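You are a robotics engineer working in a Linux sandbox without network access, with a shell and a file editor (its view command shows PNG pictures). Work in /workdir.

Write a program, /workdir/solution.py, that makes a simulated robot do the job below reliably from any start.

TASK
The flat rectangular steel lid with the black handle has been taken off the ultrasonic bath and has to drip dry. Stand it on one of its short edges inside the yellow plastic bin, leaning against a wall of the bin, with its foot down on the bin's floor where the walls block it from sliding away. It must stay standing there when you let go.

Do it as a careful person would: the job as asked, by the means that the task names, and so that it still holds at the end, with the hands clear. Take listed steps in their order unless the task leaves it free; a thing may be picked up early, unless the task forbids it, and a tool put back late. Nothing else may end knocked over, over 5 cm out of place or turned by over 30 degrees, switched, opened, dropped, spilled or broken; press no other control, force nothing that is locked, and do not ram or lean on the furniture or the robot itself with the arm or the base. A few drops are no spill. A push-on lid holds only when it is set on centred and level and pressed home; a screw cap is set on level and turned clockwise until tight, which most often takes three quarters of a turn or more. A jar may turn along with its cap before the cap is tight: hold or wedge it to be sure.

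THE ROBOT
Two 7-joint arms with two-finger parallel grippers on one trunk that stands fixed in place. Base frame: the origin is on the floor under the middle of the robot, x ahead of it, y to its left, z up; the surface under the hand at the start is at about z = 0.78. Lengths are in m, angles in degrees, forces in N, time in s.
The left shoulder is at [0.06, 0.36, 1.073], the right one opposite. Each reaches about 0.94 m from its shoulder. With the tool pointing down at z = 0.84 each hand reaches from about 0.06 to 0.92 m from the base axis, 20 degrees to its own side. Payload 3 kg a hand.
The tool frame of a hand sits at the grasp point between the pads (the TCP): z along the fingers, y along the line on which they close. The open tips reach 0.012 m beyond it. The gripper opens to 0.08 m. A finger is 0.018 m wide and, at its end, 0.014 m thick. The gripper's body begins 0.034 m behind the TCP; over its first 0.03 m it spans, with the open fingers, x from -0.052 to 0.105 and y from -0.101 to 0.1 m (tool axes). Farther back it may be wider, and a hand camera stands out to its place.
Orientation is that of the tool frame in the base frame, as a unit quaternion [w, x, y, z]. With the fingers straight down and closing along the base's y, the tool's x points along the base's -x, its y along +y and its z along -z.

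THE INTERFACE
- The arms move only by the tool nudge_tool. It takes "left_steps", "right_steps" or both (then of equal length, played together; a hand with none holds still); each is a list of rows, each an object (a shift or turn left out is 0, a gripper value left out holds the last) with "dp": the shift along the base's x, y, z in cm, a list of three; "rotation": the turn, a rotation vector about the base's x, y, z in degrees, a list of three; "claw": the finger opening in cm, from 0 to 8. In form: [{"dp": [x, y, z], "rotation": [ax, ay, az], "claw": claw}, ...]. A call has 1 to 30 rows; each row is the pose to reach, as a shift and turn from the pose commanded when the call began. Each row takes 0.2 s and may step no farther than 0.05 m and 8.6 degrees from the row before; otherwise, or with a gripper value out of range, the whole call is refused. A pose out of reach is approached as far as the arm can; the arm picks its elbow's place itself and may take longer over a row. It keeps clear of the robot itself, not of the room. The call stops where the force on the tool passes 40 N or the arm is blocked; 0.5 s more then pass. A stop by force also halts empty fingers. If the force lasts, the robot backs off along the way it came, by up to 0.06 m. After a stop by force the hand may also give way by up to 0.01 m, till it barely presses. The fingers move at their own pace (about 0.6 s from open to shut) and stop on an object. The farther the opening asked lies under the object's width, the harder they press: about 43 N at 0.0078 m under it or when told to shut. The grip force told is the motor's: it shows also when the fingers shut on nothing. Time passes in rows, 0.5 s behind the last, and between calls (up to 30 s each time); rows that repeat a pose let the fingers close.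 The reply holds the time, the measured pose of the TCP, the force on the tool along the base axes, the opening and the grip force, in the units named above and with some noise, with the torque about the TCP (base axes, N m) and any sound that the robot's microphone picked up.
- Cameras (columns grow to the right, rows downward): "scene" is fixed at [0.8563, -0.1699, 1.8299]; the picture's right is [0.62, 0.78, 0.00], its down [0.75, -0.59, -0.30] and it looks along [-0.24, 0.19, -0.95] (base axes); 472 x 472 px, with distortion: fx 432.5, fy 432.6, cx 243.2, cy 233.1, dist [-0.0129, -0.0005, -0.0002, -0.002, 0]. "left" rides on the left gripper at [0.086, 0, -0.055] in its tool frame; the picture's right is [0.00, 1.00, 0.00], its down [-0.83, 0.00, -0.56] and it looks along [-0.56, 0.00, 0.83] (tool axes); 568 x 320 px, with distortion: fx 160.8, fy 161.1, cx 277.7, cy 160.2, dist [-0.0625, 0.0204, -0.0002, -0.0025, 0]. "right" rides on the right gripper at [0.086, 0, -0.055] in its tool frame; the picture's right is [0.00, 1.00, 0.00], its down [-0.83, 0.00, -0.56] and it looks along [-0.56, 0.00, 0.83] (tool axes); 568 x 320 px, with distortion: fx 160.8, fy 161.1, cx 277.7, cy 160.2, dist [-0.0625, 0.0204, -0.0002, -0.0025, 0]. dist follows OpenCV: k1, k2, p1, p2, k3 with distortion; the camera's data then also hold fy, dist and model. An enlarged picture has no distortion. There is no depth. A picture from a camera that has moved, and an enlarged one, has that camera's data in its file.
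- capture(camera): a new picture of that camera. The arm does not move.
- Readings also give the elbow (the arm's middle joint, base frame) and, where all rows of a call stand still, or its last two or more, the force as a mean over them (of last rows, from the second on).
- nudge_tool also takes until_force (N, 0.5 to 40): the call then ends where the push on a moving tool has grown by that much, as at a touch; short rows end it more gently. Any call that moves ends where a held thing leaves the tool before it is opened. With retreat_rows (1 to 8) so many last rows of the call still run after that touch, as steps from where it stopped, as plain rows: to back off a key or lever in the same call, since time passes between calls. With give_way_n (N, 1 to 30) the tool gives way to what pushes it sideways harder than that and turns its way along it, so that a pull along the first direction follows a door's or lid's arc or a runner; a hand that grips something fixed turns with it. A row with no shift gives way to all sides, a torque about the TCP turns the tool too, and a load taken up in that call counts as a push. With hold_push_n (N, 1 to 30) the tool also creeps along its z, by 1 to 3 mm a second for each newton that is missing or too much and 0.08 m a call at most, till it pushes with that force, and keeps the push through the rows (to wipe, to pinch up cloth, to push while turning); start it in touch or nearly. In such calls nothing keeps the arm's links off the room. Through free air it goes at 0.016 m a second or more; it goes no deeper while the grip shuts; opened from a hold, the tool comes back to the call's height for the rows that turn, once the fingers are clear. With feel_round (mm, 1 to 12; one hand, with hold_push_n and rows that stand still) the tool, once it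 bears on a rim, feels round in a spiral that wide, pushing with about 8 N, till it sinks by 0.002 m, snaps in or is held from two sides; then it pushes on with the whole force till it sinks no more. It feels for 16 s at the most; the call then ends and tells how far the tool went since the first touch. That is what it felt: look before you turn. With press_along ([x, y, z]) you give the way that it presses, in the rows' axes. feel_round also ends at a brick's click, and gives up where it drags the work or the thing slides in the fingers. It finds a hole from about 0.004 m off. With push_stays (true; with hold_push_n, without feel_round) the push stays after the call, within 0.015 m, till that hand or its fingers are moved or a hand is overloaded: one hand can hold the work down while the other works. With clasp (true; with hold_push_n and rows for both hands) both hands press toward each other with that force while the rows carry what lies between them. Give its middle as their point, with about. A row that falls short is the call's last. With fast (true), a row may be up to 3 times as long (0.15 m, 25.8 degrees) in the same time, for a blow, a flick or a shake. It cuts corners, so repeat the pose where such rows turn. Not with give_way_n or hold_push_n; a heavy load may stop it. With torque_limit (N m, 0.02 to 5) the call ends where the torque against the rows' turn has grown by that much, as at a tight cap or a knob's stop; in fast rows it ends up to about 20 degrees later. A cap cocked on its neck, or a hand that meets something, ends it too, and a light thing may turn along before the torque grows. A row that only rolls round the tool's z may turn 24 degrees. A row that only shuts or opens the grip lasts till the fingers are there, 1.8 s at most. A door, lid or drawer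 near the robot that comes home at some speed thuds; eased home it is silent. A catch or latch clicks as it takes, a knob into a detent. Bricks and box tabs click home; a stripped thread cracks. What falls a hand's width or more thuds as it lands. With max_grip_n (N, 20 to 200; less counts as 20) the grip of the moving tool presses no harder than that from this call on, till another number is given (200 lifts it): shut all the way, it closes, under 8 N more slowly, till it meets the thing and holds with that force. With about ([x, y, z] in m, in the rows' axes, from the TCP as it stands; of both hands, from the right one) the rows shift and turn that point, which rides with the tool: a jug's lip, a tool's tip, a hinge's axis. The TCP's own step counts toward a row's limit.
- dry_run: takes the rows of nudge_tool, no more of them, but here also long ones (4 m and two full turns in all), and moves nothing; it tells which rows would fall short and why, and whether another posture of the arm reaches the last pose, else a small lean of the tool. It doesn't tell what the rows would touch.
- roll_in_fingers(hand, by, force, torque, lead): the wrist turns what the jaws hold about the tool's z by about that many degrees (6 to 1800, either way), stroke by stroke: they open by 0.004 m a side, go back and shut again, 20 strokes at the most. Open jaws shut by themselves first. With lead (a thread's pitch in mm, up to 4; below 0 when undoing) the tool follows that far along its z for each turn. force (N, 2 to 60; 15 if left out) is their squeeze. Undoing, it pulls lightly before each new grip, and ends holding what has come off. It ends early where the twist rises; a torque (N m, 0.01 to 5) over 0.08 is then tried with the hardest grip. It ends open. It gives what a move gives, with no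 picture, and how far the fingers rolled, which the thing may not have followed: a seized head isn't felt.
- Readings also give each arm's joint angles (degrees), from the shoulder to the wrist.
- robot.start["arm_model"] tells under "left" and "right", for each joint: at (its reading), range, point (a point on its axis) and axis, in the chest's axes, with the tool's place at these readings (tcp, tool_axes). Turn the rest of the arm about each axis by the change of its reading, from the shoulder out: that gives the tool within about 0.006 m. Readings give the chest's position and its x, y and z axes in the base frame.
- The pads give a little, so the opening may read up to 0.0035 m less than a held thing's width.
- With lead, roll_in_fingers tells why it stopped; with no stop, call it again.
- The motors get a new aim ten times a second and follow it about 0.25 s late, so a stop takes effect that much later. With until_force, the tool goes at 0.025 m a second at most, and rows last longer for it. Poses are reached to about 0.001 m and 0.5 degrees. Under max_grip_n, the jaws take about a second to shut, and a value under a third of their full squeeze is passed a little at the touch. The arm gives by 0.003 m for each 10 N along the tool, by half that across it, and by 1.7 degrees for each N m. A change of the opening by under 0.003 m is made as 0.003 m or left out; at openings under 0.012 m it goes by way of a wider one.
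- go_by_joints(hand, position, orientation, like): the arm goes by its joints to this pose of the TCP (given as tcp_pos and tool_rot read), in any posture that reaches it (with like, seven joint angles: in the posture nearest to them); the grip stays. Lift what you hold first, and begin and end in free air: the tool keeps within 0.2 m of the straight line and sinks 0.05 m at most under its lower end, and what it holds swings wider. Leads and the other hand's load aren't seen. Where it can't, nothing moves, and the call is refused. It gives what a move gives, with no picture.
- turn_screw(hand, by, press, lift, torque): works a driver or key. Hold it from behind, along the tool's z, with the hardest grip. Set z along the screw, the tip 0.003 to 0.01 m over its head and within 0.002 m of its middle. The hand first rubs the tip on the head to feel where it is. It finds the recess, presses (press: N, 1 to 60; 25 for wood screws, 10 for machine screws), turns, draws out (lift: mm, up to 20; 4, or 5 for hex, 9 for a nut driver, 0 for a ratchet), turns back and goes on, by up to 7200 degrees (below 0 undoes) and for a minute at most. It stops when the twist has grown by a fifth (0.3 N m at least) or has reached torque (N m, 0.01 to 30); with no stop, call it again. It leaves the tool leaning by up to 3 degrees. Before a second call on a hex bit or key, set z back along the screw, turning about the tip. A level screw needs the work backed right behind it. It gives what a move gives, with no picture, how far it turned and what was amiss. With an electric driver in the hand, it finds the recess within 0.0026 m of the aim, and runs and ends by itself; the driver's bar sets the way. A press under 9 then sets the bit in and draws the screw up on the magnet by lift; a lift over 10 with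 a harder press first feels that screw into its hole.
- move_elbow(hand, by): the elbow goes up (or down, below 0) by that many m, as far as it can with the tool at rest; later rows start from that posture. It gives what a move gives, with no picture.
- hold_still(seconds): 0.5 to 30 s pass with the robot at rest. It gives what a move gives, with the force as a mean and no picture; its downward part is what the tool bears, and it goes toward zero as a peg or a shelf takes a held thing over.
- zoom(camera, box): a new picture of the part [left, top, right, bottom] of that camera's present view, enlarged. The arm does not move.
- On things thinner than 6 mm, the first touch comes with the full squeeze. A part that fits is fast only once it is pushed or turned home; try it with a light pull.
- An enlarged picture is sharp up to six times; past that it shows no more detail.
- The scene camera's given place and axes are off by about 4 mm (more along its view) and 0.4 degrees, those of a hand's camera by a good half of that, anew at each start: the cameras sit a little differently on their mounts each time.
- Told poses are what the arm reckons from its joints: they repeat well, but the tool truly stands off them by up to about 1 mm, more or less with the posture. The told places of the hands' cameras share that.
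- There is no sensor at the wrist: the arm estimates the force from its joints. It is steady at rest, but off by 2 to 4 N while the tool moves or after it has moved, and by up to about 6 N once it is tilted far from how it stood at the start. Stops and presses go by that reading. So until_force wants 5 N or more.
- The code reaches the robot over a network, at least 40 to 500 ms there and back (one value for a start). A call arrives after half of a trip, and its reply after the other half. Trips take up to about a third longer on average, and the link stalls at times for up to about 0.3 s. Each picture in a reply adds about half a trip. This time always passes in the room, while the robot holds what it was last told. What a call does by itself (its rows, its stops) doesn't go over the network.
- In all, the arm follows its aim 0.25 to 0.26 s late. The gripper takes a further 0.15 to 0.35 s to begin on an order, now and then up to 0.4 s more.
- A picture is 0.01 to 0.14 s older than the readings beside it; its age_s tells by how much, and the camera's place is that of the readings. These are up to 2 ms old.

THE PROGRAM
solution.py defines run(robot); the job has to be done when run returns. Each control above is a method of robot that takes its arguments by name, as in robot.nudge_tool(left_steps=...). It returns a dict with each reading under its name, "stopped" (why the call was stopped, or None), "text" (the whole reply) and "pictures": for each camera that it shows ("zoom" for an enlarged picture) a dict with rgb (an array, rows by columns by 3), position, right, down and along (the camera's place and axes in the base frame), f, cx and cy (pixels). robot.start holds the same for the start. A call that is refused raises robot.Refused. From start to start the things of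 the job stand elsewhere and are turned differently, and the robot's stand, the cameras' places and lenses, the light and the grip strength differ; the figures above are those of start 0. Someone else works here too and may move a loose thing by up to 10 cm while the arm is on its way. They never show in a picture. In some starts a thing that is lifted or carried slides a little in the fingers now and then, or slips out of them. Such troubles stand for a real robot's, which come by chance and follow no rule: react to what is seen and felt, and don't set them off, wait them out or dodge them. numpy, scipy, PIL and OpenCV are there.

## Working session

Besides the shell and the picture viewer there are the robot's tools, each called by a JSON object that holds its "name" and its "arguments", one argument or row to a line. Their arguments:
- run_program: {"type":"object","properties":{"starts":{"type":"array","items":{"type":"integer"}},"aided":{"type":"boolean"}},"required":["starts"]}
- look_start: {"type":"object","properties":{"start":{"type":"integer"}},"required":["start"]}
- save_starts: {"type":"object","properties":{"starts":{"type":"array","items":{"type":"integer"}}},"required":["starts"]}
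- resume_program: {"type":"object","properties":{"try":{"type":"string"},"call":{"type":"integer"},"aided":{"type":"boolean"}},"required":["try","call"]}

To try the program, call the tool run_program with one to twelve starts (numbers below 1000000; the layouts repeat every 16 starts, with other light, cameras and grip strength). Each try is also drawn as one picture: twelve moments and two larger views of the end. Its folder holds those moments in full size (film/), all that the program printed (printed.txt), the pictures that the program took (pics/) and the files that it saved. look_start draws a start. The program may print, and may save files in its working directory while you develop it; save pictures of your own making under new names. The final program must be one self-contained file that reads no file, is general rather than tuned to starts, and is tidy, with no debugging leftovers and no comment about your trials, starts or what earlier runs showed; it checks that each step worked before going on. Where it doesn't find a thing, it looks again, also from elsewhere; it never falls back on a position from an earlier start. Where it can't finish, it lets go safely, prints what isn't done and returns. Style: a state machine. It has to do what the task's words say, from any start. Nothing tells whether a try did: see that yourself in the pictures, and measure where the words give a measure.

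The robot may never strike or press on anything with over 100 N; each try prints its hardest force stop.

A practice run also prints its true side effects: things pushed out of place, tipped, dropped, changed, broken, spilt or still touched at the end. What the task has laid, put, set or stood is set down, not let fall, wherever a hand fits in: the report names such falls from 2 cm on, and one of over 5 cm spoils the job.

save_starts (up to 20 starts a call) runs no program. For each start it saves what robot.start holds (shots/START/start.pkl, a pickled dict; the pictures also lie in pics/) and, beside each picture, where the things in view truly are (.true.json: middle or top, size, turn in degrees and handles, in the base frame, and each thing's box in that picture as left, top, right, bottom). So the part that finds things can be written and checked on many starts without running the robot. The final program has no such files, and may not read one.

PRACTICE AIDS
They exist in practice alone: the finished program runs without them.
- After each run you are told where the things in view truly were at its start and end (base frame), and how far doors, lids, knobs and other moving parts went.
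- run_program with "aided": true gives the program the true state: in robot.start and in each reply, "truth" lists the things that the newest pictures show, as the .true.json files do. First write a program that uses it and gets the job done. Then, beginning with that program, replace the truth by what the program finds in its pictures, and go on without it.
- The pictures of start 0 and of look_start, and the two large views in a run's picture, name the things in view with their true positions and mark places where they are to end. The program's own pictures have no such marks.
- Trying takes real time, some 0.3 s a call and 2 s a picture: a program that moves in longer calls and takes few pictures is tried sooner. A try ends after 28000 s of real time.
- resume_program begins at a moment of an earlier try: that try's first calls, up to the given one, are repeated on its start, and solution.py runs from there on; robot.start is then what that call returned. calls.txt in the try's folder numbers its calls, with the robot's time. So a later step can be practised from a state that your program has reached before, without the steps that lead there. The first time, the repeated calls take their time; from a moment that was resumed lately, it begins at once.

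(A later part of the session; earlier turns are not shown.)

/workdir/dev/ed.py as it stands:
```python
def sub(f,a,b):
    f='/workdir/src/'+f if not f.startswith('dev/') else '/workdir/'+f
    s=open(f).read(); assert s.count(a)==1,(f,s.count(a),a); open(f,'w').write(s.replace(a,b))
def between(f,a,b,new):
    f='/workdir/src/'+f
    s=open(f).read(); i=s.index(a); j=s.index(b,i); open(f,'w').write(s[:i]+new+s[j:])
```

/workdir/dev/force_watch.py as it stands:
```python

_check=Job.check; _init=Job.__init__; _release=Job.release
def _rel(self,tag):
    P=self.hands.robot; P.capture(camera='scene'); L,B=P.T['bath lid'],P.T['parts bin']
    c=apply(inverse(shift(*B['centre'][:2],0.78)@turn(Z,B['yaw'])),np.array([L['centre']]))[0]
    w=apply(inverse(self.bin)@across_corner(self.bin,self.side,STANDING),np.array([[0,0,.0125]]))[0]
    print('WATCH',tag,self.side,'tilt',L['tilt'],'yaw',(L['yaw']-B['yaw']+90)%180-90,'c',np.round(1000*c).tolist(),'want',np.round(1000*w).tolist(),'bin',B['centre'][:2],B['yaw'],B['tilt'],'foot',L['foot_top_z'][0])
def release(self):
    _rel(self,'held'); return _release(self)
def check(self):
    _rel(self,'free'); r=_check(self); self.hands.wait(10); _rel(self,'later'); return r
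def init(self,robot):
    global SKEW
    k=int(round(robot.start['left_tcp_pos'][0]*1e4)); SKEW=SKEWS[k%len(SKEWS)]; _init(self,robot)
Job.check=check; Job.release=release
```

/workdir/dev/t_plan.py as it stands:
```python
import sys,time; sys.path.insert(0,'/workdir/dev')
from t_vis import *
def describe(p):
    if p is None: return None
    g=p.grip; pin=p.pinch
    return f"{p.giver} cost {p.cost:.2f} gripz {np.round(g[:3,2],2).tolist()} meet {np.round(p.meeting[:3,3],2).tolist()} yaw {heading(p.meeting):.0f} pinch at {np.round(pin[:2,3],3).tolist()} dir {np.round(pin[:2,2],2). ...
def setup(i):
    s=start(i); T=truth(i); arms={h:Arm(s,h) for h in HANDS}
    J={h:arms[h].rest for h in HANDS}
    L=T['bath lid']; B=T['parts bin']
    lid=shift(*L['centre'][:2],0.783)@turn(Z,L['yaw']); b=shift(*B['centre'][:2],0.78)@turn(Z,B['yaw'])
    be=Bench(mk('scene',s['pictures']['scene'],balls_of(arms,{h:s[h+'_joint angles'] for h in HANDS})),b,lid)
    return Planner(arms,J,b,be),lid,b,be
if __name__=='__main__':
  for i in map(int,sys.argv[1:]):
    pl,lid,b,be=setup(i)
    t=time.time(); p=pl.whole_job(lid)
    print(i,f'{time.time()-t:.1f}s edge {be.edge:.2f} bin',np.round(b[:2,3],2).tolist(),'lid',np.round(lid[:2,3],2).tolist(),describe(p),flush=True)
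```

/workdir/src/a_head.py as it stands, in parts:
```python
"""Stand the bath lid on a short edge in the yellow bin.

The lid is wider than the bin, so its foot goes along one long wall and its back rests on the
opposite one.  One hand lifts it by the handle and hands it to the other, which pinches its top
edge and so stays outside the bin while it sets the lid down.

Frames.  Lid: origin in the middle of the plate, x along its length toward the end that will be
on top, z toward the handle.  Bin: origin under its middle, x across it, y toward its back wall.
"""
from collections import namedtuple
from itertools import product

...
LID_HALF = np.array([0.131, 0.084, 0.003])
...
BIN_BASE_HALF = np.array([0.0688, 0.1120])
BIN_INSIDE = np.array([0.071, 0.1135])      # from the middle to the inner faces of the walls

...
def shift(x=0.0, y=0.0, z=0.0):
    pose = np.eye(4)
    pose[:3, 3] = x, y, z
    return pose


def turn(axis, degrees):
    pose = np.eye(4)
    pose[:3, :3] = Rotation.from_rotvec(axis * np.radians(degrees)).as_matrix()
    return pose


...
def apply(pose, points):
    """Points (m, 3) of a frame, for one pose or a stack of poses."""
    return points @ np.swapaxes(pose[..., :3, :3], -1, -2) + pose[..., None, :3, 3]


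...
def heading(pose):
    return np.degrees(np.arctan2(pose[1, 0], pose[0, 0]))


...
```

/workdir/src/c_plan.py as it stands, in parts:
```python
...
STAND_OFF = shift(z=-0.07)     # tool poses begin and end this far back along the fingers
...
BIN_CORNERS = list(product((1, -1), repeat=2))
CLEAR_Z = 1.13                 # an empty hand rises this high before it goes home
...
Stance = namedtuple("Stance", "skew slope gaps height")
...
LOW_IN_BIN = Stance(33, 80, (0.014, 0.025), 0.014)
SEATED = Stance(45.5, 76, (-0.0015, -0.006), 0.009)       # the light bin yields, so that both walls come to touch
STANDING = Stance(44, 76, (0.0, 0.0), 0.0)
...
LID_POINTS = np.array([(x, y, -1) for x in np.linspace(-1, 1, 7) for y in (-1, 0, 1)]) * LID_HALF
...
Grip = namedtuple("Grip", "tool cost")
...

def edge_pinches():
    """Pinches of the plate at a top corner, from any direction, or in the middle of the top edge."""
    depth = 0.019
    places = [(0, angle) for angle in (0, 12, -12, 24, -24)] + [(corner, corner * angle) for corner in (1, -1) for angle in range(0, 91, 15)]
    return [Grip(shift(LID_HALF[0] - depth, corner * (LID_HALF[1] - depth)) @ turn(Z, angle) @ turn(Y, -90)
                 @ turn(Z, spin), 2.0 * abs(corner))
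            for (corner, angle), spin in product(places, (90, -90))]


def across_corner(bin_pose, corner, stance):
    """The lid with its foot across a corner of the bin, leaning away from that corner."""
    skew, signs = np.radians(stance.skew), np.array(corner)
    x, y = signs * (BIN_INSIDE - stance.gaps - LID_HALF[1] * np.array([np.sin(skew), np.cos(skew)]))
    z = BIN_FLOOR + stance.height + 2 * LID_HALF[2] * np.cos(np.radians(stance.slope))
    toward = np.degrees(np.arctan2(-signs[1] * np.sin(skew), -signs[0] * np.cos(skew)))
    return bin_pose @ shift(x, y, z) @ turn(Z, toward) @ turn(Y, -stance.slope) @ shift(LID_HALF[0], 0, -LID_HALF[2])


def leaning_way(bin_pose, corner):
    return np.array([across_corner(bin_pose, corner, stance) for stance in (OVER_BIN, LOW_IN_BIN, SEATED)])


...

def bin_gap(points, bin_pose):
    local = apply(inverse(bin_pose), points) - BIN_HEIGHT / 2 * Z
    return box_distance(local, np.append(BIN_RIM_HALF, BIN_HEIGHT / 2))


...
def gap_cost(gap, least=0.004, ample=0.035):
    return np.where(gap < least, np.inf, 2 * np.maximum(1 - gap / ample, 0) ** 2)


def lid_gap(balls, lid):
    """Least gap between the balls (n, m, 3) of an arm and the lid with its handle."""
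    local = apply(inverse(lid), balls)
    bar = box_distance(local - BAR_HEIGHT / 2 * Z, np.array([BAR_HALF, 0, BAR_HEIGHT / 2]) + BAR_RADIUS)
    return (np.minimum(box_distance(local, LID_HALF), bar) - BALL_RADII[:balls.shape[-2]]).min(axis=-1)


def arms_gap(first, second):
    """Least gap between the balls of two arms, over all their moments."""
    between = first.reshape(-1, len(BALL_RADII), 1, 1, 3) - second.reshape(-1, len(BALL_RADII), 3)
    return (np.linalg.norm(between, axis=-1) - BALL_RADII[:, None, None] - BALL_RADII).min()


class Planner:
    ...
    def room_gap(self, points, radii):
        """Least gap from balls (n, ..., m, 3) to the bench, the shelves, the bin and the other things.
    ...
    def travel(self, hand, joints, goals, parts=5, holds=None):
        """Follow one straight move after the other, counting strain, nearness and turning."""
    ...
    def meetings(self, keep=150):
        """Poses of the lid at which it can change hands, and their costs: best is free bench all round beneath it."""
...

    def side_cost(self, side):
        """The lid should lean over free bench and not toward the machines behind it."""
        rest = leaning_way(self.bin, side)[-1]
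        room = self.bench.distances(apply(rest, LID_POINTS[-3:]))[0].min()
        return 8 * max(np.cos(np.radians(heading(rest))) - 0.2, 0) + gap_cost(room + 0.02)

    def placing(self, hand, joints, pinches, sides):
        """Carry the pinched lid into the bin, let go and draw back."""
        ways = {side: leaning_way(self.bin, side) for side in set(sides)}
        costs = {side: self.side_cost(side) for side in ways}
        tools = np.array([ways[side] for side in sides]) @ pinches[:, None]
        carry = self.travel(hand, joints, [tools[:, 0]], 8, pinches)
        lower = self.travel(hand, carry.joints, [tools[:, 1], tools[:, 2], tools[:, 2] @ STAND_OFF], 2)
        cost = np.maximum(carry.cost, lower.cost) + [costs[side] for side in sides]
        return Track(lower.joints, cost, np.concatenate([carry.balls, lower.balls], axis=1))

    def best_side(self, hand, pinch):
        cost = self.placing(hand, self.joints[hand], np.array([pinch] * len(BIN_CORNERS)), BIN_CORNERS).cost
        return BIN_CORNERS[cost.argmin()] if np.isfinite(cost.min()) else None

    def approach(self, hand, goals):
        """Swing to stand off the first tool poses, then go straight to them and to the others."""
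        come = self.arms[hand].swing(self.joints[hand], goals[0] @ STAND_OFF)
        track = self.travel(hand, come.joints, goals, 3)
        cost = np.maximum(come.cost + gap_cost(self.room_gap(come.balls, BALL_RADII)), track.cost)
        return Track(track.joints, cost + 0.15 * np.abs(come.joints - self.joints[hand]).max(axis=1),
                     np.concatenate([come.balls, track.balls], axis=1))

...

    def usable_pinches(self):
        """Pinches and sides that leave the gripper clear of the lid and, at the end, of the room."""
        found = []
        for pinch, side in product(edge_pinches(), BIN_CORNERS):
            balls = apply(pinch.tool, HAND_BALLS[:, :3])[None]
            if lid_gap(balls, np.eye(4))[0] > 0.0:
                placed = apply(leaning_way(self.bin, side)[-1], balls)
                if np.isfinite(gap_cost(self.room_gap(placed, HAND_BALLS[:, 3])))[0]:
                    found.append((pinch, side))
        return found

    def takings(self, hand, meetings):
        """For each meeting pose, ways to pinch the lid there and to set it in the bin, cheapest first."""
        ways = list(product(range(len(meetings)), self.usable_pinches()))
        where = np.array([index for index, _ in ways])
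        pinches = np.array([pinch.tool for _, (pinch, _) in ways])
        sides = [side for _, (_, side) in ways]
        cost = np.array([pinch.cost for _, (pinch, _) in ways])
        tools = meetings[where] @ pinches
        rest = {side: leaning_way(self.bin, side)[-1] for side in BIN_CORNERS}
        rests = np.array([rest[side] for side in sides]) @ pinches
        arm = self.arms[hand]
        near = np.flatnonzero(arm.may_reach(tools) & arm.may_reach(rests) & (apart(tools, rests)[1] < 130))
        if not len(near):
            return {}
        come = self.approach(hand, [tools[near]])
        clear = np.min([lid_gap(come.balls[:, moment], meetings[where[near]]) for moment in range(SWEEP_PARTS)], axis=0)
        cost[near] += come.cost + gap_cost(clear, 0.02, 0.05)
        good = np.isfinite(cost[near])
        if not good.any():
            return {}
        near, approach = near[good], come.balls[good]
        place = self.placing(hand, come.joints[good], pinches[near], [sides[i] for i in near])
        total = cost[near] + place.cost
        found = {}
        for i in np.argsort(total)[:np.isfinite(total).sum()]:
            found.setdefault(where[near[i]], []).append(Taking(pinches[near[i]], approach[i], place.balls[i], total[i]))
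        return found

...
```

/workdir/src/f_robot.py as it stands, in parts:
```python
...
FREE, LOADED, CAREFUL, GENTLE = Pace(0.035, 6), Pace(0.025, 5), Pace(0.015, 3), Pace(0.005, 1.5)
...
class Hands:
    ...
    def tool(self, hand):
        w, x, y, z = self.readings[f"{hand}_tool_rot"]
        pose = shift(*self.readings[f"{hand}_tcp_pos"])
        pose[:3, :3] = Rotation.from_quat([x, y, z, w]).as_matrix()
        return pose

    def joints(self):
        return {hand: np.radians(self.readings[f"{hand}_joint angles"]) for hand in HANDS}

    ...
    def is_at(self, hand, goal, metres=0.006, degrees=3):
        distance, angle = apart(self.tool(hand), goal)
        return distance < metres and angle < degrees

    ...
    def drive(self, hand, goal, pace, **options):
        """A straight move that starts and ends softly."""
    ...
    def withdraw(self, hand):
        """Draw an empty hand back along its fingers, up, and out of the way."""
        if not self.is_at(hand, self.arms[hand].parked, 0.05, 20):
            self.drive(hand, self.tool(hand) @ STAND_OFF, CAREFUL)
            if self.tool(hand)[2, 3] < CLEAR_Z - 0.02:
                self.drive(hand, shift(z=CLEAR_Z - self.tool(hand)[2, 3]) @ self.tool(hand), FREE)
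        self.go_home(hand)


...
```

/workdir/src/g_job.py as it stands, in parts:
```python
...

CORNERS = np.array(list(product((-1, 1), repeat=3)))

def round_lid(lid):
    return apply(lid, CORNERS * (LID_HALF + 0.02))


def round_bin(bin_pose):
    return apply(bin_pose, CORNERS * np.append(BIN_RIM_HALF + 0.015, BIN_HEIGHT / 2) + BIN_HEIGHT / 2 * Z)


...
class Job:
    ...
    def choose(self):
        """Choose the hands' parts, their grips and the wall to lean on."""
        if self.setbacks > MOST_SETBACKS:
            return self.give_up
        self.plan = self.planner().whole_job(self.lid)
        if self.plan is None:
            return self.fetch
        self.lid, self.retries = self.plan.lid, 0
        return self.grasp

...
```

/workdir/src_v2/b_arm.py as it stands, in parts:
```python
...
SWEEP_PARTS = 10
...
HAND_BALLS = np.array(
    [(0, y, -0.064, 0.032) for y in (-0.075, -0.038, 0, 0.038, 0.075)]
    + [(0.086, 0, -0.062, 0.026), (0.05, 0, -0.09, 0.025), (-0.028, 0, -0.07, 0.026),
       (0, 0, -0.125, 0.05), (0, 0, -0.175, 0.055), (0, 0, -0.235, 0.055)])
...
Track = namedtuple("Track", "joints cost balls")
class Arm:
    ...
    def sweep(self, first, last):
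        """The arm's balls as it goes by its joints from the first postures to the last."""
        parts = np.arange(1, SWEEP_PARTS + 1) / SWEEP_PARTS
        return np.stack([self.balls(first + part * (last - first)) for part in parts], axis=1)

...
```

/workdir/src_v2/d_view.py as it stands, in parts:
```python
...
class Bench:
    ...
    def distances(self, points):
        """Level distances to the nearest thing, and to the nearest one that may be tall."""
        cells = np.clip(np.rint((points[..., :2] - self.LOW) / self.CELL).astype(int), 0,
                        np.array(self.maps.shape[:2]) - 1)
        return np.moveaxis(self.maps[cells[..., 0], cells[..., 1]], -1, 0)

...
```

```bash
cd /workdir && cp -r src src_v3a && cat > /tmp/e1.py <<'EOF'
import sys; sys.path.insert(0,'/workdir/dev')
from ed import *
between('a_head.py','"""Stand the bath lid','from collections', '''"""Stand the bath lid on a short edge in the yellow bin.

The lid is wider than the bin, so it stands upright only on the skew: its foot cuts across a
corner of the bin, where both walls block it, and it leans on the opposite long wall.  One hand
lifts it by the handle and hands it to the other, which pinches its top edge and so stays outside
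the bin while it sets the lid down.

Frames.  Lid: origin in the middle of the plate, x along its length toward the end that will be
on top, z toward the handle.  Bin: origin under its middle, x across it, y toward its back wall.
"""
''')
sub('a_head.py','BIN_INSIDE = np.array([0.071, 0.1135])      # from','BIN_INSIDE = np.array([0.071, 0.112])       # from')
sub('c_plan.py','SEATED = Stance(45.5, 76, (-0.0015, -0.006), 0.009) ','SEATED = Stance(45.5, 76, (-0.0015, -0.005), 0.009) ')
between('c_plan.py','def edge_pinches','def across_corner','''def edge_pinches():
    """Pinches of the plate in the middle of its top edge or, where it holds less well, at a top corner."""
    depth = 0.019
    places = [(0, angle) for angle in (0, 12, -12, 24, -24)]
    places += [(side, side * angle) for side in (1, -1) for angle in range(0, 91, 15)]
    return [Grip(shift(LID_HALF[0] - depth, side * (LID_HALF[1] - depth)) @ turn(Z, angle) @ turn(Y, -90)
                 @ turn(Z, spin), 2.0 * abs(side))
            for (side, angle), spin in product(places, (90, -90))]


''')
sub('c_plan.py','''def bin_gap(points, bin_pose):''','''def risen(tools):
    """Tool poses moved up, where they are lower, to the height from which a hand goes home."""
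    tools = tools.copy()
    tools[..., 2, 3] = np.maximum(tools[..., 2, 3], CLEAR_Z)
    return tools


def bin_gap(points, bin_pose):''')
between('c_plan.py','    def side_cost','    def approach','''    def corner_cost(self, corner):
        """The lid should lean over free bench and not toward the machines behind it."""
        rest = leaning_way(self.bin, corner)[-1]
        room = self.bench.distances(apply(rest, LID_POINTS[-3:]))[0].min()
        return 8 * max(np.cos(np.radians(heading(rest))) - 0.2, 0) + gap_cost(room + 0.02)

    def placing(self, hand, joints, pinches, corners):
        """Carry the pinched lid into the bin, let go, and leave without touching it."""
        arm = self.arms[hand]
        ways = {corner: leaning_way(self.bin, corner) for corner in set(corners)}
        costs = {corner: self.corner_cost(corner) for corner in ways}
        lids = np.array([ways[corner] for corner in corners])
        over, low, seated = np.swapaxes(lids @ pinches[:, None], 0, 1)
        carry = self.travel(hand, joints, [over], 8, pinches)
        lower = self.travel(hand, carry.joints, [low, seated, seated @ STAND_OFF, risen(seated @ STAND_OFF)], 2)
        cost = np.maximum(carry.cost, lower.cost) + [costs[corner] for corner in corners]
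        cost += gap_cost(passing_gap(arm.sweep(lower.joints, arm.rest), lids[:, -1]), 0.01, 0.04)
        return Track(lower.joints, cost, np.concatenate([carry.balls, lower.balls], axis=1))

    def best_corner(self, hand, pinch):
        cost = self.placing(hand, self.joints[hand], np.array([pinch] * len(BIN_CORNERS)), BIN_CORNERS).cost
        return BIN_CORNERS[cost.argmin()] if np.isfinite(cost.min()) else None

''')
sub('c_plan.py','''def arms_gap(first, second):''','''def passing_gap(balls, lids):
    """For ways (n, moments, m, 3) of an arm, the least gap of each to its lid."""
    return np.min([lid_gap(moment, lids) for moment in np.swapaxes(balls, 0, 1)], axis=0)


def arms_gap(first, second):''')
between('c_plan.py','    def usable_pinches','        arm = self.arms[hand]\n        near','''    def usable_pinches(self):
        """Pinches and corners of the bin that leave the gripper clear of the lid and, at the end, of the room."""
        found = []
        for pinch, corner in product(edge_pinches(), BIN_CORNERS):
            balls = apply(pinch.tool, HAND_BALLS[:, :3])[None]
            if lid_gap(balls, np.eye(4))[0] > 0.0:
                placed = apply(leaning_way(self.bin, corner)[-1], balls)
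                if np.isfinite(gap_cost(self.room_gap(placed, HAND_BALLS[:, 3])))[0]:
                    found.append((pinch, corner))
        return found

    def takings(self, hand, meetings):
        """For each meeting pose, ways to pinch the lid there and to set it in the bin, cheapest first."""
        ways = list(product(range(len(meetings)), self.usable_pinches()))
        where = np.array([index for index, _ in ways])
        pinches = np.array([pinch.tool for _, (pinch, _) in ways])
        corners = [corner for _, (_, corner) in ways]
        cost = np.array([pinch.cost for _, (pinch, _) in ways])
        tools = meetings[where] @ pinches
        rest = {corner: leaning_way(self.bin, corner)[-1] for corner in BIN_CORNERS}
        rests = np.array([rest[corner] for corner in corners]) @ pinches
''')
sub('c_plan.py','''        clear = np.min([lid_gap(come.balls[:, moment], meetings[where[near]]) for moment in range(SWEEP_PARTS)], axis=0)
''','''        clear = passing_gap(come.balls[:, :SWEEP_PARTS], meetings[where[near]])
''')
sub('c_plan.py','[sides[i] for i in near]','[corners[i] for i in near]')
sub('f_robot.py','''            if self.tool(hand)[2, 3] < CLEAR_Z - 0.02:
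                self.drive(hand, shift(z=CLEAR_Z - self.tool(hand)[2, 3]) @ self.tool(hand), FREE)''','''            if not self.is_at(hand, risen(self.tool(hand))):
                self.drive(hand, risen(self.tool(hand)), FREE)''')
s=open('/workdir/src/g_job.py').read().replace('self.side','self.corner').replace('best_side','best_corner')
s=s.replace("Choose the hands' parts, their grips and the wall to lean on.","Choose the hands' parts, their grips and the place where the lid changes hands.")
s=s.replace('CORNERS = np.array(list(product((-1, 1), repeat=3)))','BOX = np.array(list(product((-1, 1), repeat=3)))').replace('apply(lid, CORNERS','apply(lid, BOX').replace('apply(bin_pose, CORNERS','apply(bin_pose, BOX')
open('/workdir/src/g_job.py','w').write(s)
s=open('/workdir/dev/force_watch.py').read().replace('self.side','self.corner'); open('/workdir/dev/force_watch.py','w').write(s)
EOF
python /tmp/e1.py && grep -n "side" src/c_plan.py src/g_job.py; cat dev/t_vis.py | head -30; time python dev/t_plan.py 0 1 2 3 4 5 6 7 8 9 10 11 12 13 14 15
```

```text
src/c_plan.py:46:    places += [(side, side * angle) for side in (1, -1) for angle in range(0, 91, 15)]
src/c_plan.py:47:    return [Grip(shift(LID_HALF[0] - depth, side * (LID_HALF[1] - depth)) @ turn(Z, angle) @ turn(Y, -90)
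src/c_plan.py:48:                 @ turn(Z, spin), 2.0 * abs(side))
src/c_plan.py:49:            for (side, angle), spin in product(places, (90, -90))]
src/c_plan.py:275:        for hand, aside in product(HANDS, range(-45, 46, 15)):
src/c_plan.py:277:            frame = shift(*lid[:3, 3]) @ turn(Z, np.degrees(np.arctan2(y, x)) + aside)
src/c_plan.py:279:            firsts = np.array([frame @ shift(out, 0, LID_HALF[2] + 0.018) @ turn(Z, -aside) @ turn(Y, pitch)
src/c_plan.py:284:            costs = self.approach(hand, [firsts, pull @ firsts]).cost + gap_cost(room) + (aside / 45) ** 2
import sys,time; sys.path.insert(0,'/workdir/dev')
from common import *
exec(source())
from PIL import Image
np.set_printoptions(precision=1,suppress=True,linewidth=200)
def balls_of(arms,J,W=None):
    out=[]
    for h in HANDS:
        j=np.radians(J[h])[None]; f=finger_balls(W[h] if W else 0.03)
        out+=[np.column_stack([arms[h].balls(j)[0],BALL_RADII]),np.column_stack([apply(arms[h].forward(j)[0][0],f[:,:3]),f[:,3]])]
    return np.concatenate(out)
def mk(cam,pic,B): return View(cam,pic,B,Mount(0,0.004,0.007) if cam=='scene' else Mount(0,0.0018,0.005))
def err(P,T,mod=180): return np.round([*(1000*(P[:2,3]-T['centre'][:2])),(heading(P)-T['yaw']+mod/2)%mod-mod/2],1)
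def ms(f): return '/'.join(f'{f.match.get(k,-1):.2f}' for k in ('handle','sides','ends'))
if __name__=='__main__':
  for i in map(int,sys.argv[1:]):
    s=start(i); T=truth(i); arms={h:Arm(s,h) for h in HANDS}
    B=balls_of(arms,{h:s[h+'_joint angles'] for h in HANDS},{h:.08 for h in HANDS})
    out=[i]; V=[mk(c,s['pictures'][c],B) for c in ('scene','right','left')]; t=time.time()
    for v in V:
        b=search_bin(v); l=search_flat_lid(v,b and b.pose)
        if b: b=max((fit_bin(V,b.pose@e) for e in (np.eye(4),END_FOR_END)),key=score)
        if l: l=fit_lid(V,l.pose,ON_BENCH,b and b.pose)
        out+=['|',v.camera[0]]+(['B',err(b.pose,T['parts bin'],360),f'{score(b):.2f}'] if b else ['noB'])+(['L',err(l.pose,T['bath lid']),ms(l)] if l else ['noL'])
    print(*out,f'{time.time()-t:.1f}s',flush=True)
0 5.9s edge 0.63 bin [0.74, -0.15] lid [0.76, 0.25] left cost 2.02 gripz [-0.21, 0.0, -0.98] meet [0.77, 0.15, 0.99] yaw -100 pinch at [0.112, 0.0] dir [-1.0, 0.0]
1 4.5s edge 0.63 bin [0.85, -0.13] lid [0.83, 0.21] left cost 3.04 gripz [0.0, 0.17, -0.98] meet [0.71, 0.04, 0.99] yaw -140 pinch at [0.112, 0.0] dir [-0.91, 0.41]
2 4.1s edge 0.62 bin [0.85, -0.1] lid [0.9, 0.19] left cost 5.03 gripz [-0.41, 0.0, -0.91] meet [0.7, 0.15, 0.99] yaw -160 pinch at [0.112, 0.065] dir [-0.5, -0.87]
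3 4.2s edge 0.62 bin [0.82, -0.02] lid [0.74, 0.33] left cost 4.89 gripz [-0.21, 0.0, -0.98] meet [0.7, 0.26, 0.99] yaw -40 pinch at [0.112, -0.065] dir [-0.71, 0.71]
4 6.2s edge 0.62 bin [0.81, -0.1] lid [0.74, 0.26] left cost 2.11 gripz [-0.21, 0.0, -0.98] meet [0.7, 0.21, 0.99] yaw -80 pinch at [0.112, 0.0] dir [-0.98, 0.21]
5 3.9s edge 0.62 bin [0.86, -0.02] lid [0.77, 0.26] left cost 4.12 gripz [-0.0, 0.0, -1.0] meet [0.76, 0.26, 0.99] yaw -60 pinch at [0.112, -0.065] dir [-0.87, 0.5]
6 7.2s edge 0.58 bin [0.73, 0.05] lid [0.71, 0.3] left cost 3.87 gripz [-0.0, 0.0, -1.0] meet [0.66, 0.26, 0.99] yaw -160 pinch at [0.112, 0.0] dir [-0.98, 0.21]
7 4.3s edge 0.64 bin [0.8, -0.14] lid [0.87, 0.09] left cost 3.26 gripz [-0.41, 0.16, -0.9] meet [0.78, 0.15, 0.99] yaw -100 pinch at [0.112, 0.0] dir [-0.98, 0.21]
8 3.8s edge 0.63 bin [0.82, -0.11] lid [0.72, 0.25] left cost 3.13 gripz [-0.21, 0.0, -0.98] meet [0.71, 0.15, 0.99] yaw -120 pinch at [0.112, 0.0] dir [-0.98, -0.21]
9 10.3s edge 0.57 bin [0.76, -0.16] lid [0.68, 0.09] left cost 2.06 gripz [-0.0, 0.0, -1.0] meet [0.71, 0.15, 0.99] yaw -80 pinch at [0.112, 0.0] dir [-1.0, 0.0]
10 5.9s edge 0.68 bin [0.78, -0.17] lid [0.88, 0.15] left cost 3.60 gripz [0.56, 0.0, -0.83] meet [0.76, 0.15, 0.99] yaw -80 pinch at [0.112, 0.0] dir [-0.98, 0.21]
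11 1.6s edge 0.68 bin [0.92, -0.03] lid [0.8, 0.27] left cost 4.50 gripz [0.0, 0.0, -1.0] meet [0.76, 0.21, 0.99] yaw -40 pinch at [0.112, -0.065] dir [-0.5, 0.87]
12 4.5s edge 0.63 bin [0.76, 0.04] lid [0.74, 0.29] left cost 4.76 gripz [-0.0, 0.0, -1.0] meet [0.71, 0.26, 0.99] yaw -140 pinch at [0.112, 0.0] dir [-0.91, 0.41]
13 3.5s edge 0.67 bin [0.83, -0.17] lid [0.79, 0.06] left cost 3.28 gripz [-0.0, 0.17, -0.98] meet [0.75, 0.1, 0.99] yaw -100 pinch at [0.112, 0.0] dir [-0.98, 0.21]
14 3.8s edge 0.63 bin [0.81, -0.07] lid [0.72, 0.26] left cost 1.98 gripz [-0.21, 0.0, -0.98] meet [0.71, 0.15, 0.99] yaw -120 pinch at [0.112, 0.0] dir [-0.91, -0.41]
15 2.0s edge 0.68 bin [0.88, -0.02] lid [0.8, 0.28] left cost 4.31 gripz [-0.21, 0.0, -0.98] meet [0.76, 0.21, 0.99] yaw -80 pinch at [0.112, -0.065] dir [-0.71, 0.71]
real	1m18.629s
user	1m16.790s
sys	0m1.837s
```

```bash
cd /workdir && cat src/*.py dev/force_watch.py dev/harness.py > solution.py && python -c "import ast;ast.parse(open('solution.py').read())" && df -h /workdir | tail -1
```

```text
/dev/vda        252G  5.9G   76G   8% /
```

{"name": "run_program", "arguments": {
  "starts": [64,65,66,67,68,69,70,71],
  "aided": true
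}}

```text
start 64: the program ran to its end; ended at 108 s after 83 calls; force stops 0; side effects: none; picture: runs/024_start64/film.png
truly, at the start (base frame, m): bath lid middle [0.763, 0.251, 0.796], turned -154.0 degrees; parts bin middle [0.744, -0.153, 0.842], turned 51.0 degrees; lab beaker middle [0.78, 0.47, 0.827], turned -90.0 degrees; valve spring middle [0.722, -0.35, 0.805], turned -90.0 degrees
truly, at the end (base frame, m): bath lid middle [0.702, -0.126, 0.914], turned -85.0 degrees; parts bin middle [0.731, -0.139, 0.842], turned 54.0 degrees; valve spring middle [0.722, -0.35, 0.805], turned -90.0 degrees; valve spring middle [0.722, -0.392, 0.805], turned -50.0 degrees; valve spring middle [0.722, -0.434, 0.805], turned -10.0 degrees
truly, parts that move: measure button slides from 0 (shut) to 4 (open) mm: -0 at the start, -0 to -0 on the way, -0 at the end; tester probe slides from 0 (shut) to 110 (open) mm: 0 at the start, 0 to 0 on the way, 0 at the end; air valve lever turns from 0 (shut) to 90 (open) degrees: 0 at the start, 0 to 0 on the way, 0 at the end; rinse water lever turns from 0 (shut) to 80 (open) degrees: 0 at the start, 0 to 0 on the way, 0 at the end; blow-off hood turns from 0 (shut) to 105 (open) degrees: -0 at the start, -0 to -0 on the way, -0 at the end; air pressure selector turns from -45 (shut) to 45 (open) degrees: 45 at the start, 45 to 45 on the way, 45 at the end
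Setback in grasp: the lid is no longer where it lay | Done: the lid stands in the bin.

start 65: the program ran to its end; ended at 118 s after 83 calls; force stops 0; side effects: none; picture: runs/024_start65/film.png
truly, at the start (base frame, m): bath lid middle [0.829, 0.206, 0.796], turned 113.0 degrees; parts bin middle [0.854, -0.134, 0.842], turned 45.0 degrees; valve spring middle [0.722, -0.416, 0.805], turned -90.0 degrees; engine valve middle [0.78, -0.416, 0.835], turned -90.0 degrees; valve spring middle [0.722, -0.458, 0.805], turned -50.0 degrees; lab beaker middle [0.78, 0.52, 0.827], turned -90.0 degrees; engine valve middle [0.78, -0.458, 0.835], turned -90.0 degrees; valve spring middle [0.722, -0.5, 0.805], turned -10.0 degrees; tester probe middle [1.027, 0.33, 1.089], slid to 0.0 (shut 0.0, open 0.11)
truly, at the end (base frame, m): bath lid middle [0.82, -0.105, 0.915], turned 90.0 degrees; parts bin middle [0.849, -0.126, 0.842], turned 46.0 degrees; valve spring middle [0.722, -0.416, 0.805], turned -90.0 degrees
truly, parts that move: tester probe slides from 0 (shut) to 110 (open) mm: 0 at the start, 0 to 0 on the way, 0 at the end; measure button slides from 0 (shut) to 4 (open) mm: -0 at the start, -0 to -0 on the way, -0 at the end; air valve lever turns from 0 (shut) to 90 (open) degrees: 0 at the start, 0 to 0 on the way, 0 at the end; air pressure selector turns from -45 (shut) to 45 (open) degrees: 45 at the start, 45 to 45 on the way, 45 at the end; blow-off hood turns from 0 (shut) to 105 (open) degrees: -0 at the start, -0 to -0 on the way, -0 at the end; blow-off stop button slides from 0 (shut) to 4 (open) mm: -0 at the start, -0 to -0 on the way, -0 at the end; blow-off start button slides from 0 (shut) to 4 (open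) mm: -0 at the start, -0 to -0 on the way, -0 at the end
Setback in grasp: the lid is no longer where it lay | Done: the lid stands in the bin.

start 66: the program ran to its end; ended at 97 s after 68 calls; force stops 0; side effects: none; picture: runs/024_start66/film.png
truly, at the start (base frame, m): bath lid middle [0.895, 0.192, 0.796], turned -6.0 degrees; parts bin middle [0.854, -0.095, 0.842], turned 76.0 degrees; valve spring middle [0.67, -0.33, 0.805], turned -90.0 degrees; engine valve middle [0.728, -0.33, 0.835], turned -90.0 degrees; valve spring middle [0.67, -0.372, 0.805], turned -50.0 degrees; engine valve middle [0.728, -0.372, 0.835], turned -90.0 degrees; valve spring middle [0.67, -0.414, 0.805], turned -10.0 degrees
truly, at the end (base frame, m): bath lid middle [0.898, -0.105, 0.915], turned -59.0 degrees; parts bin middle [0.864, -0.104, 0.842], turned 79.0 degrees; valve spring middle [0.67, -0.33, 0.805], turned -90.0 degrees; valve spring middle [0.67, -0.372, 0.805], turned -50.0 degrees; valve spring middle [0.67, -0.414, 0.805], turned -10.0 degrees; engine valve middle [0.728, -0.33, 0.835], turned -90.0 degrees; engine valve middle [0.728, -0.372, 0.835], turned -90.0 degrees; valve spring middle [0.67, -0.456, 0.805], turned 30.0 degrees; engine valve middle [0.728, -0.414, 0.835], turned -90.0 degrees
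truly, parts that move: air valve lever turns from 0 (shut) to 90 (open) degrees: 0 at the start, 0 to 0 on the way, 0 at the end; tester probe slides from 0 (shut) to 110 (open) mm: 0 at the start, 0 to 0 on the way, 0 at the end; air pressure selector turns from -45 (shut) to 45 (open) degrees: 45 at the start, 45 to 45 on the way, 45 at the end; measure button slides from 0 (shut) to 4 (open) mm: -0 at the start, -0 to -0 on the way, -0 at the end; blow-off hood turns from 0 (shut) to 105 (open) degrees: -0 at the start, -0 to -0 on the way, -0 at the end; blow-off stop button slides from 0 (shut) to 4 (open) mm: -0 at the start, -0 to -0 on the way, -0 at the end; blow-off start button slides from 0 (shut) to 4 (open) mm: -0 at the start, -0 to -0 on the way, -0 at the end
Done: the lid stands in the bin.

start 67: the program ran to its end; ended at 83 s after 68 calls; force stops 0; side effects: none; picture: runs/024_start67/film.png
truly, at the start (base frame, m): bath lid middle [0.741, 0.333, 0.796], turned -6.0 degrees; parts bin middle [0.82, -0.016, 0.842], turned 140.0 degrees; valve spring middle [0.722, -0.22, 0.805], turned -90.0 degrees; valve spring middle [0.722, -0.262, 0.805], turned -50.0 degrees; engine valve middle [0.78, -0.22, 0.835], turned -90.0 degrees; engine valve middle [0.78, -0.262, 0.835], turned -90.0 degrees; valve spring middle [0.722, -0.304, 0.805], turned -10.0 degrees
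truly, at the end (base frame, m): bath lid middle [0.844, 0.011, 0.914], turned -83.0 degrees; parts bin middle [0.819, -0.009, 0.842], turned 139.0 degrees; valve spring middle [0.722, -0.262, 0.805], turned -50.0 degrees; valve spring middle [0.722, -0.304, 0.805], turned -10.0 degrees; valve spring middle [0.722, -0.22, 0.805], turned -90.0 degrees; valve spring middle [0.722, -0.346, 0.805], turned 30.0 degrees
truly, parts that move: measure button slides from 0 (shut) to 4 (open) mm: -0 at the start, -0 to -0 on the way, -0 at the end; tester probe slides from 0 (shut) to 110 (open) mm: 0 at the start, 0 to 0 on the way, 0 at the end; air valve lever turns from 0 (shut) to 90 (open) degrees: 0 at the start, 0 to 0 on the way, 0 at the end; rinse water lever turns from 0 (shut) to 80 (open) degrees: 0 at the start, 0 to 0 on the way, 0 at the end; air pressure selector turns from -45 (shut) to 45 (open) degrees: 45 at the start, 45 to 45 on the way, 45 at the end; blow-off hood turns from 0 (shut) to 105 (open) degrees: -0 at the start, -0 to -0 on the way, -0 at the end; blow-off stop button slides from 0 (shut) to 4 (open) mm: -0 at the start, -0 to -0 on the way, -0 at the end
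Done: the lid stands in the bin.

start 68: the program ran to its end; ended at 85 s after 68 calls; force stops 0; side effects: none; picture: runs/024_start68/film.png
truly, at the start (base frame, m): bath lid middle [0.742, 0.259, 0.796], turned -96.0 degrees; parts bin middle [0.808, -0.105, 0.842], turned -111.0 degrees; valve spring middle [0.722, -0.282, 0.805], turned -90.0 degrees; valve spring middle [0.722, -0.324, 0.805], turned -50.0 degrees; engine valve middle [0.78, -0.282, 0.835], turned -90.0 degrees; valve spring middle [0.722, -0.366, 0.805], turned -10.0 degrees; engine valve middle [0.78, -0.324, 0.835], turned -90.0 degrees; engine valve middle [0.78, -0.366, 0.835], turned -90.0 degrees; valve spring middle [0.722, -0.408, 0.805], turned 30.0 degrees; long steel tray middle [0.75, -0.382, 0.791], turned -90.0 degrees; engine valve middle [0.78, -0.408, 0.835], turned -90.0 degrees
truly, at the end (base frame, m): bath lid middle [0.838, -0.114, 0.914], turned -155.0 degrees; parts bin middle [0.816, -0.095, 0.842], turned -115.0 degrees; valve spring middle [0.722, -0.282, 0.805], turned -90.0 degrees; valve spring middle [0.722, -0.324, 0.805], turned -50.0 degrees; valve spring middle [0.722, -0.366, 0.805], turned -10.0 degrees; valve spring middle [0.722, -0.408, 0.805], turned 30.0 degrees
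truly, parts that move: tester probe slides from 0 (shut) to 110 (open) mm: 0 at the start, 0 to 0 on the way, 0 at the end; air valve lever turns from 0 (shut) to 90 (open) degrees: 0 at the start, 0 to 0 on the way, 0 at the end; air pressure selector turns from -45 (shut) to 45 (open) degrees: 45 at the start, 45 to 45 on the way, 45 at the end; measure button slides from 0 (shut) to 4 (open) mm: -0 at the start, -0 to -0 on the way, -0 at the end; blow-off hood turns from 0 (shut) to 105 (open) degrees: -0 at the start, -0 to -0 on the way, -0 at the end; blow-off start button slides from 0 (shut) to 4 (open) mm: -0 at the start, -0 to -0 on the way, -0 at the end; blow-off stop button slides from 0 (shut) to 4 (open) mm: -0 at the start, -0 to -0 on the way, -0 at the end
Done: the lid stands in the bin.

start 69: the program ran to its end; ended at 129 s after 88 calls; force stops 0; side effects: none; picture: runs/024_start69/film.png
truly, at the start (base frame, m): bath lid middle [0.766, 0.263, 0.796], turned -26.0 degrees; parts bin middle [0.865, -0.022, 0.842], turned 106.0 degrees; valve spring middle [0.722, -0.279, 0.805], turned -90.0 degrees; engine valve middle [0.78, -0.279, 0.835], turned -90.0 degrees; valve spring middle [0.722, -0.321, 0.805], turned -50.0 degrees; engine valve middle [0.78, -0.321, 0.835], turned -90.0 degrees; valve spring middle [0.722, -0.363, 0.805], turned -10.0 degrees; engine valve middle [0.78, -0.363, 0.835], turned -90.0 degrees
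truly, at the end (base frame, m): bath lid middle [0.9, -0.02, 0.914], turned 61.0 degrees; parts bin middle [0.872, -0.018, 0.842], turned 101.0 degrees; valve spring middle [0.722, -0.279, 0.805], turned -90.0 degrees; valve spring middle [0.722, -0.321, 0.805], turned -50.0 degrees; valve spring middle [0.722, -0.363, 0.805], turned -10.0 degrees; valve spring middle [0.722, -0.405, 0.805], turned 30.0 degrees
truly, parts that move: measure button slides from 0 (shut) to 4 (open) mm: -0 at the start, -0 to -0 on the way, -0 at the end; tester probe slides from 0 (shut) to 110 (open) mm: 0 at the start, 0 to 0 on the way, 0 at the end; air valve lever turns from 0 (shut) to 90 (open) degrees: 0 at the start, 0 to 0 on the way, 0 at the end; rinse water lever turns from 0 (shut) to 80 (open) degrees: 0 at the start, 0 to 0 on the way, 0 at the end; blow-off hood turns from 0 (shut) to 105 (open) degrees: -0 at the start, -0 to -0 on the way, -0 at the end; air pressure selector turns from -45 (shut) to 45 (open) degrees: 45 at the start, 45 to 45 on the way, 45 at the end
Setback in grasp: the lid is no longer where it lay | Done: the lid stands in the bin.

start 70: the program ran to its end; ended at 118 s after 88 calls; force stops 0; side effects: none; picture: runs/024_start70/film.png
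truly, at the start (base frame, m): bath lid middle [0.707, 0.297, 0.796], turned -3.0 degrees; parts bin middle [0.732, 0.05, 0.842], turned 107.0 degrees; valve spring middle [0.672, -0.227, 0.805], turned -90.0 degrees; engine valve middle [0.73, -0.227, 0.835], turned -90.0 degrees; valve spring middle [0.672, -0.269, 0.805], turned -50.0 degrees; engine valve middle [0.73, -0.269, 0.835], turned -90.0 degrees
truly, at the end (base frame, m): bath lid middle [0.777, 0.06, 0.915], turned -118.0 degrees; parts bin middle [0.74, 0.054, 0.842], turned 106.0 degrees; valve spring middle [0.672, -0.269, 0.805], turned -50.0 degrees; valve spring middle [0.672, -0.311, 0.805], turned -10.0 degrees; valve spring middle [0.672, -0.227, 0.805], turned -90.0 degrees; valve spring middle [0.672, -0.353, 0.805], turned 30.0 degrees; engine valve middle [0.73, -0.269, 0.835], turned -90.0 degrees; engine valve middle [0.73, -0.311, 0.835], turned -90.0 degrees; engine valve middle [0.73, -0.227, 0.835], turned -90.0 degrees; engine valve middle [0.73, -0.353, 0.835], turned -90.0 degrees; long steel tray middle [0.7, -0.327, 0.791], turned -90.0 degrees
truly, parts that move: measure button slides from 0 (shut) to 4 (open) mm: -0 at the start, -0 to -0 on the way, -0 at the end; tester probe slides from 0 (shut) to 110 (open) mm: 0 at the start, 0 to 0 on the way, 0 at the end; air valve lever turns from 0 (shut) to 90 (open) degrees: 0 at the start, 0 to 0 on the way, 0 at the end; rinse water lever turns from 0 (shut) to 80 (open) degrees: 0 at the start, 0 to 0 on the way, 0 at the end; blow-off hood turns from 0 (shut) to 105 (open) degrees: -0 at the start, -0 to -0 on the way, -0 at the end; air pressure selector turns from -45 (shut) to 45 (open) degrees: 45 at the start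, 45 to 45 on the way, 45 at the end
Setback in grasp: the lid is no longer where it lay | Done: the lid stands in the bin.

start 71: the program ran to its end; ended at 86 s after 79 calls; force stops 0; side effects: none; picture: runs/024_start71/film.png
truly, at the start (base frame, m): bath lid middle [0.874, 0.094, 0.796], turned 10.0 degrees; parts bin middle [0.802, -0.139, 0.842], turned 92.0 degrees; tester probe middle [1.027, 0.33, 1.089], slid to 0.0 (shut 0.0, open 0.11); valve spring middle [0.684, -0.38, 0.805], turned -90.0 degrees; valve spring middle [0.684, -0.422, 0.805], turned -50.0 degrees
truly, at the end (base frame, m): bath lid middle [0.826, -0.159, 0.882], turned 90.0 degrees; parts bin middle [0.808, -0.136, 0.842], turned 90.0 degrees; valve spring middle [0.684, -0.38, 0.805], turned -90.0 degrees; valve spring middle [0.684, -0.422, 0.805], turned -50.0 degrees; engine valve middle [0.742, -0.38, 0.835], turned -90.0 degrees; valve spring middle [0.684, -0.464, 0.805], turned -10.0 degrees
truly, parts that move: tester probe slides from 0 (shut) to 110 (open) mm: 0 at the start, 0 to 0 on the way, 0 at the end; air valve lever turns from 0 (shut) to 90 (open) degrees: 0 at the start, 0 to 0 on the way, 0 at the end; air pressure selector turns from -45 (shut) to 45 (open) degrees: 45 at the start, 45 to 45 on the way, 45 at the end; blow-off hood turns from 0 (shut) to 105 (open) degrees: -0 at the start, -0 to -0 on the way, -0 at the end; measure button slides from 0 (shut) to 4 (open) mm: -0 at the start, -0 to -0 on the way, -0 at the end; blow-off stop button slides from 0 (shut) to 4 (open) mm: -0 at the start, -0 to -0 on the way, -0 at the end; blow-off start button slides from 0 (shut) to 4 (open) mm: -0 at the start,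 -0 to -0 on the way, -0 at the end
Done: the lid stands in the bin.
```

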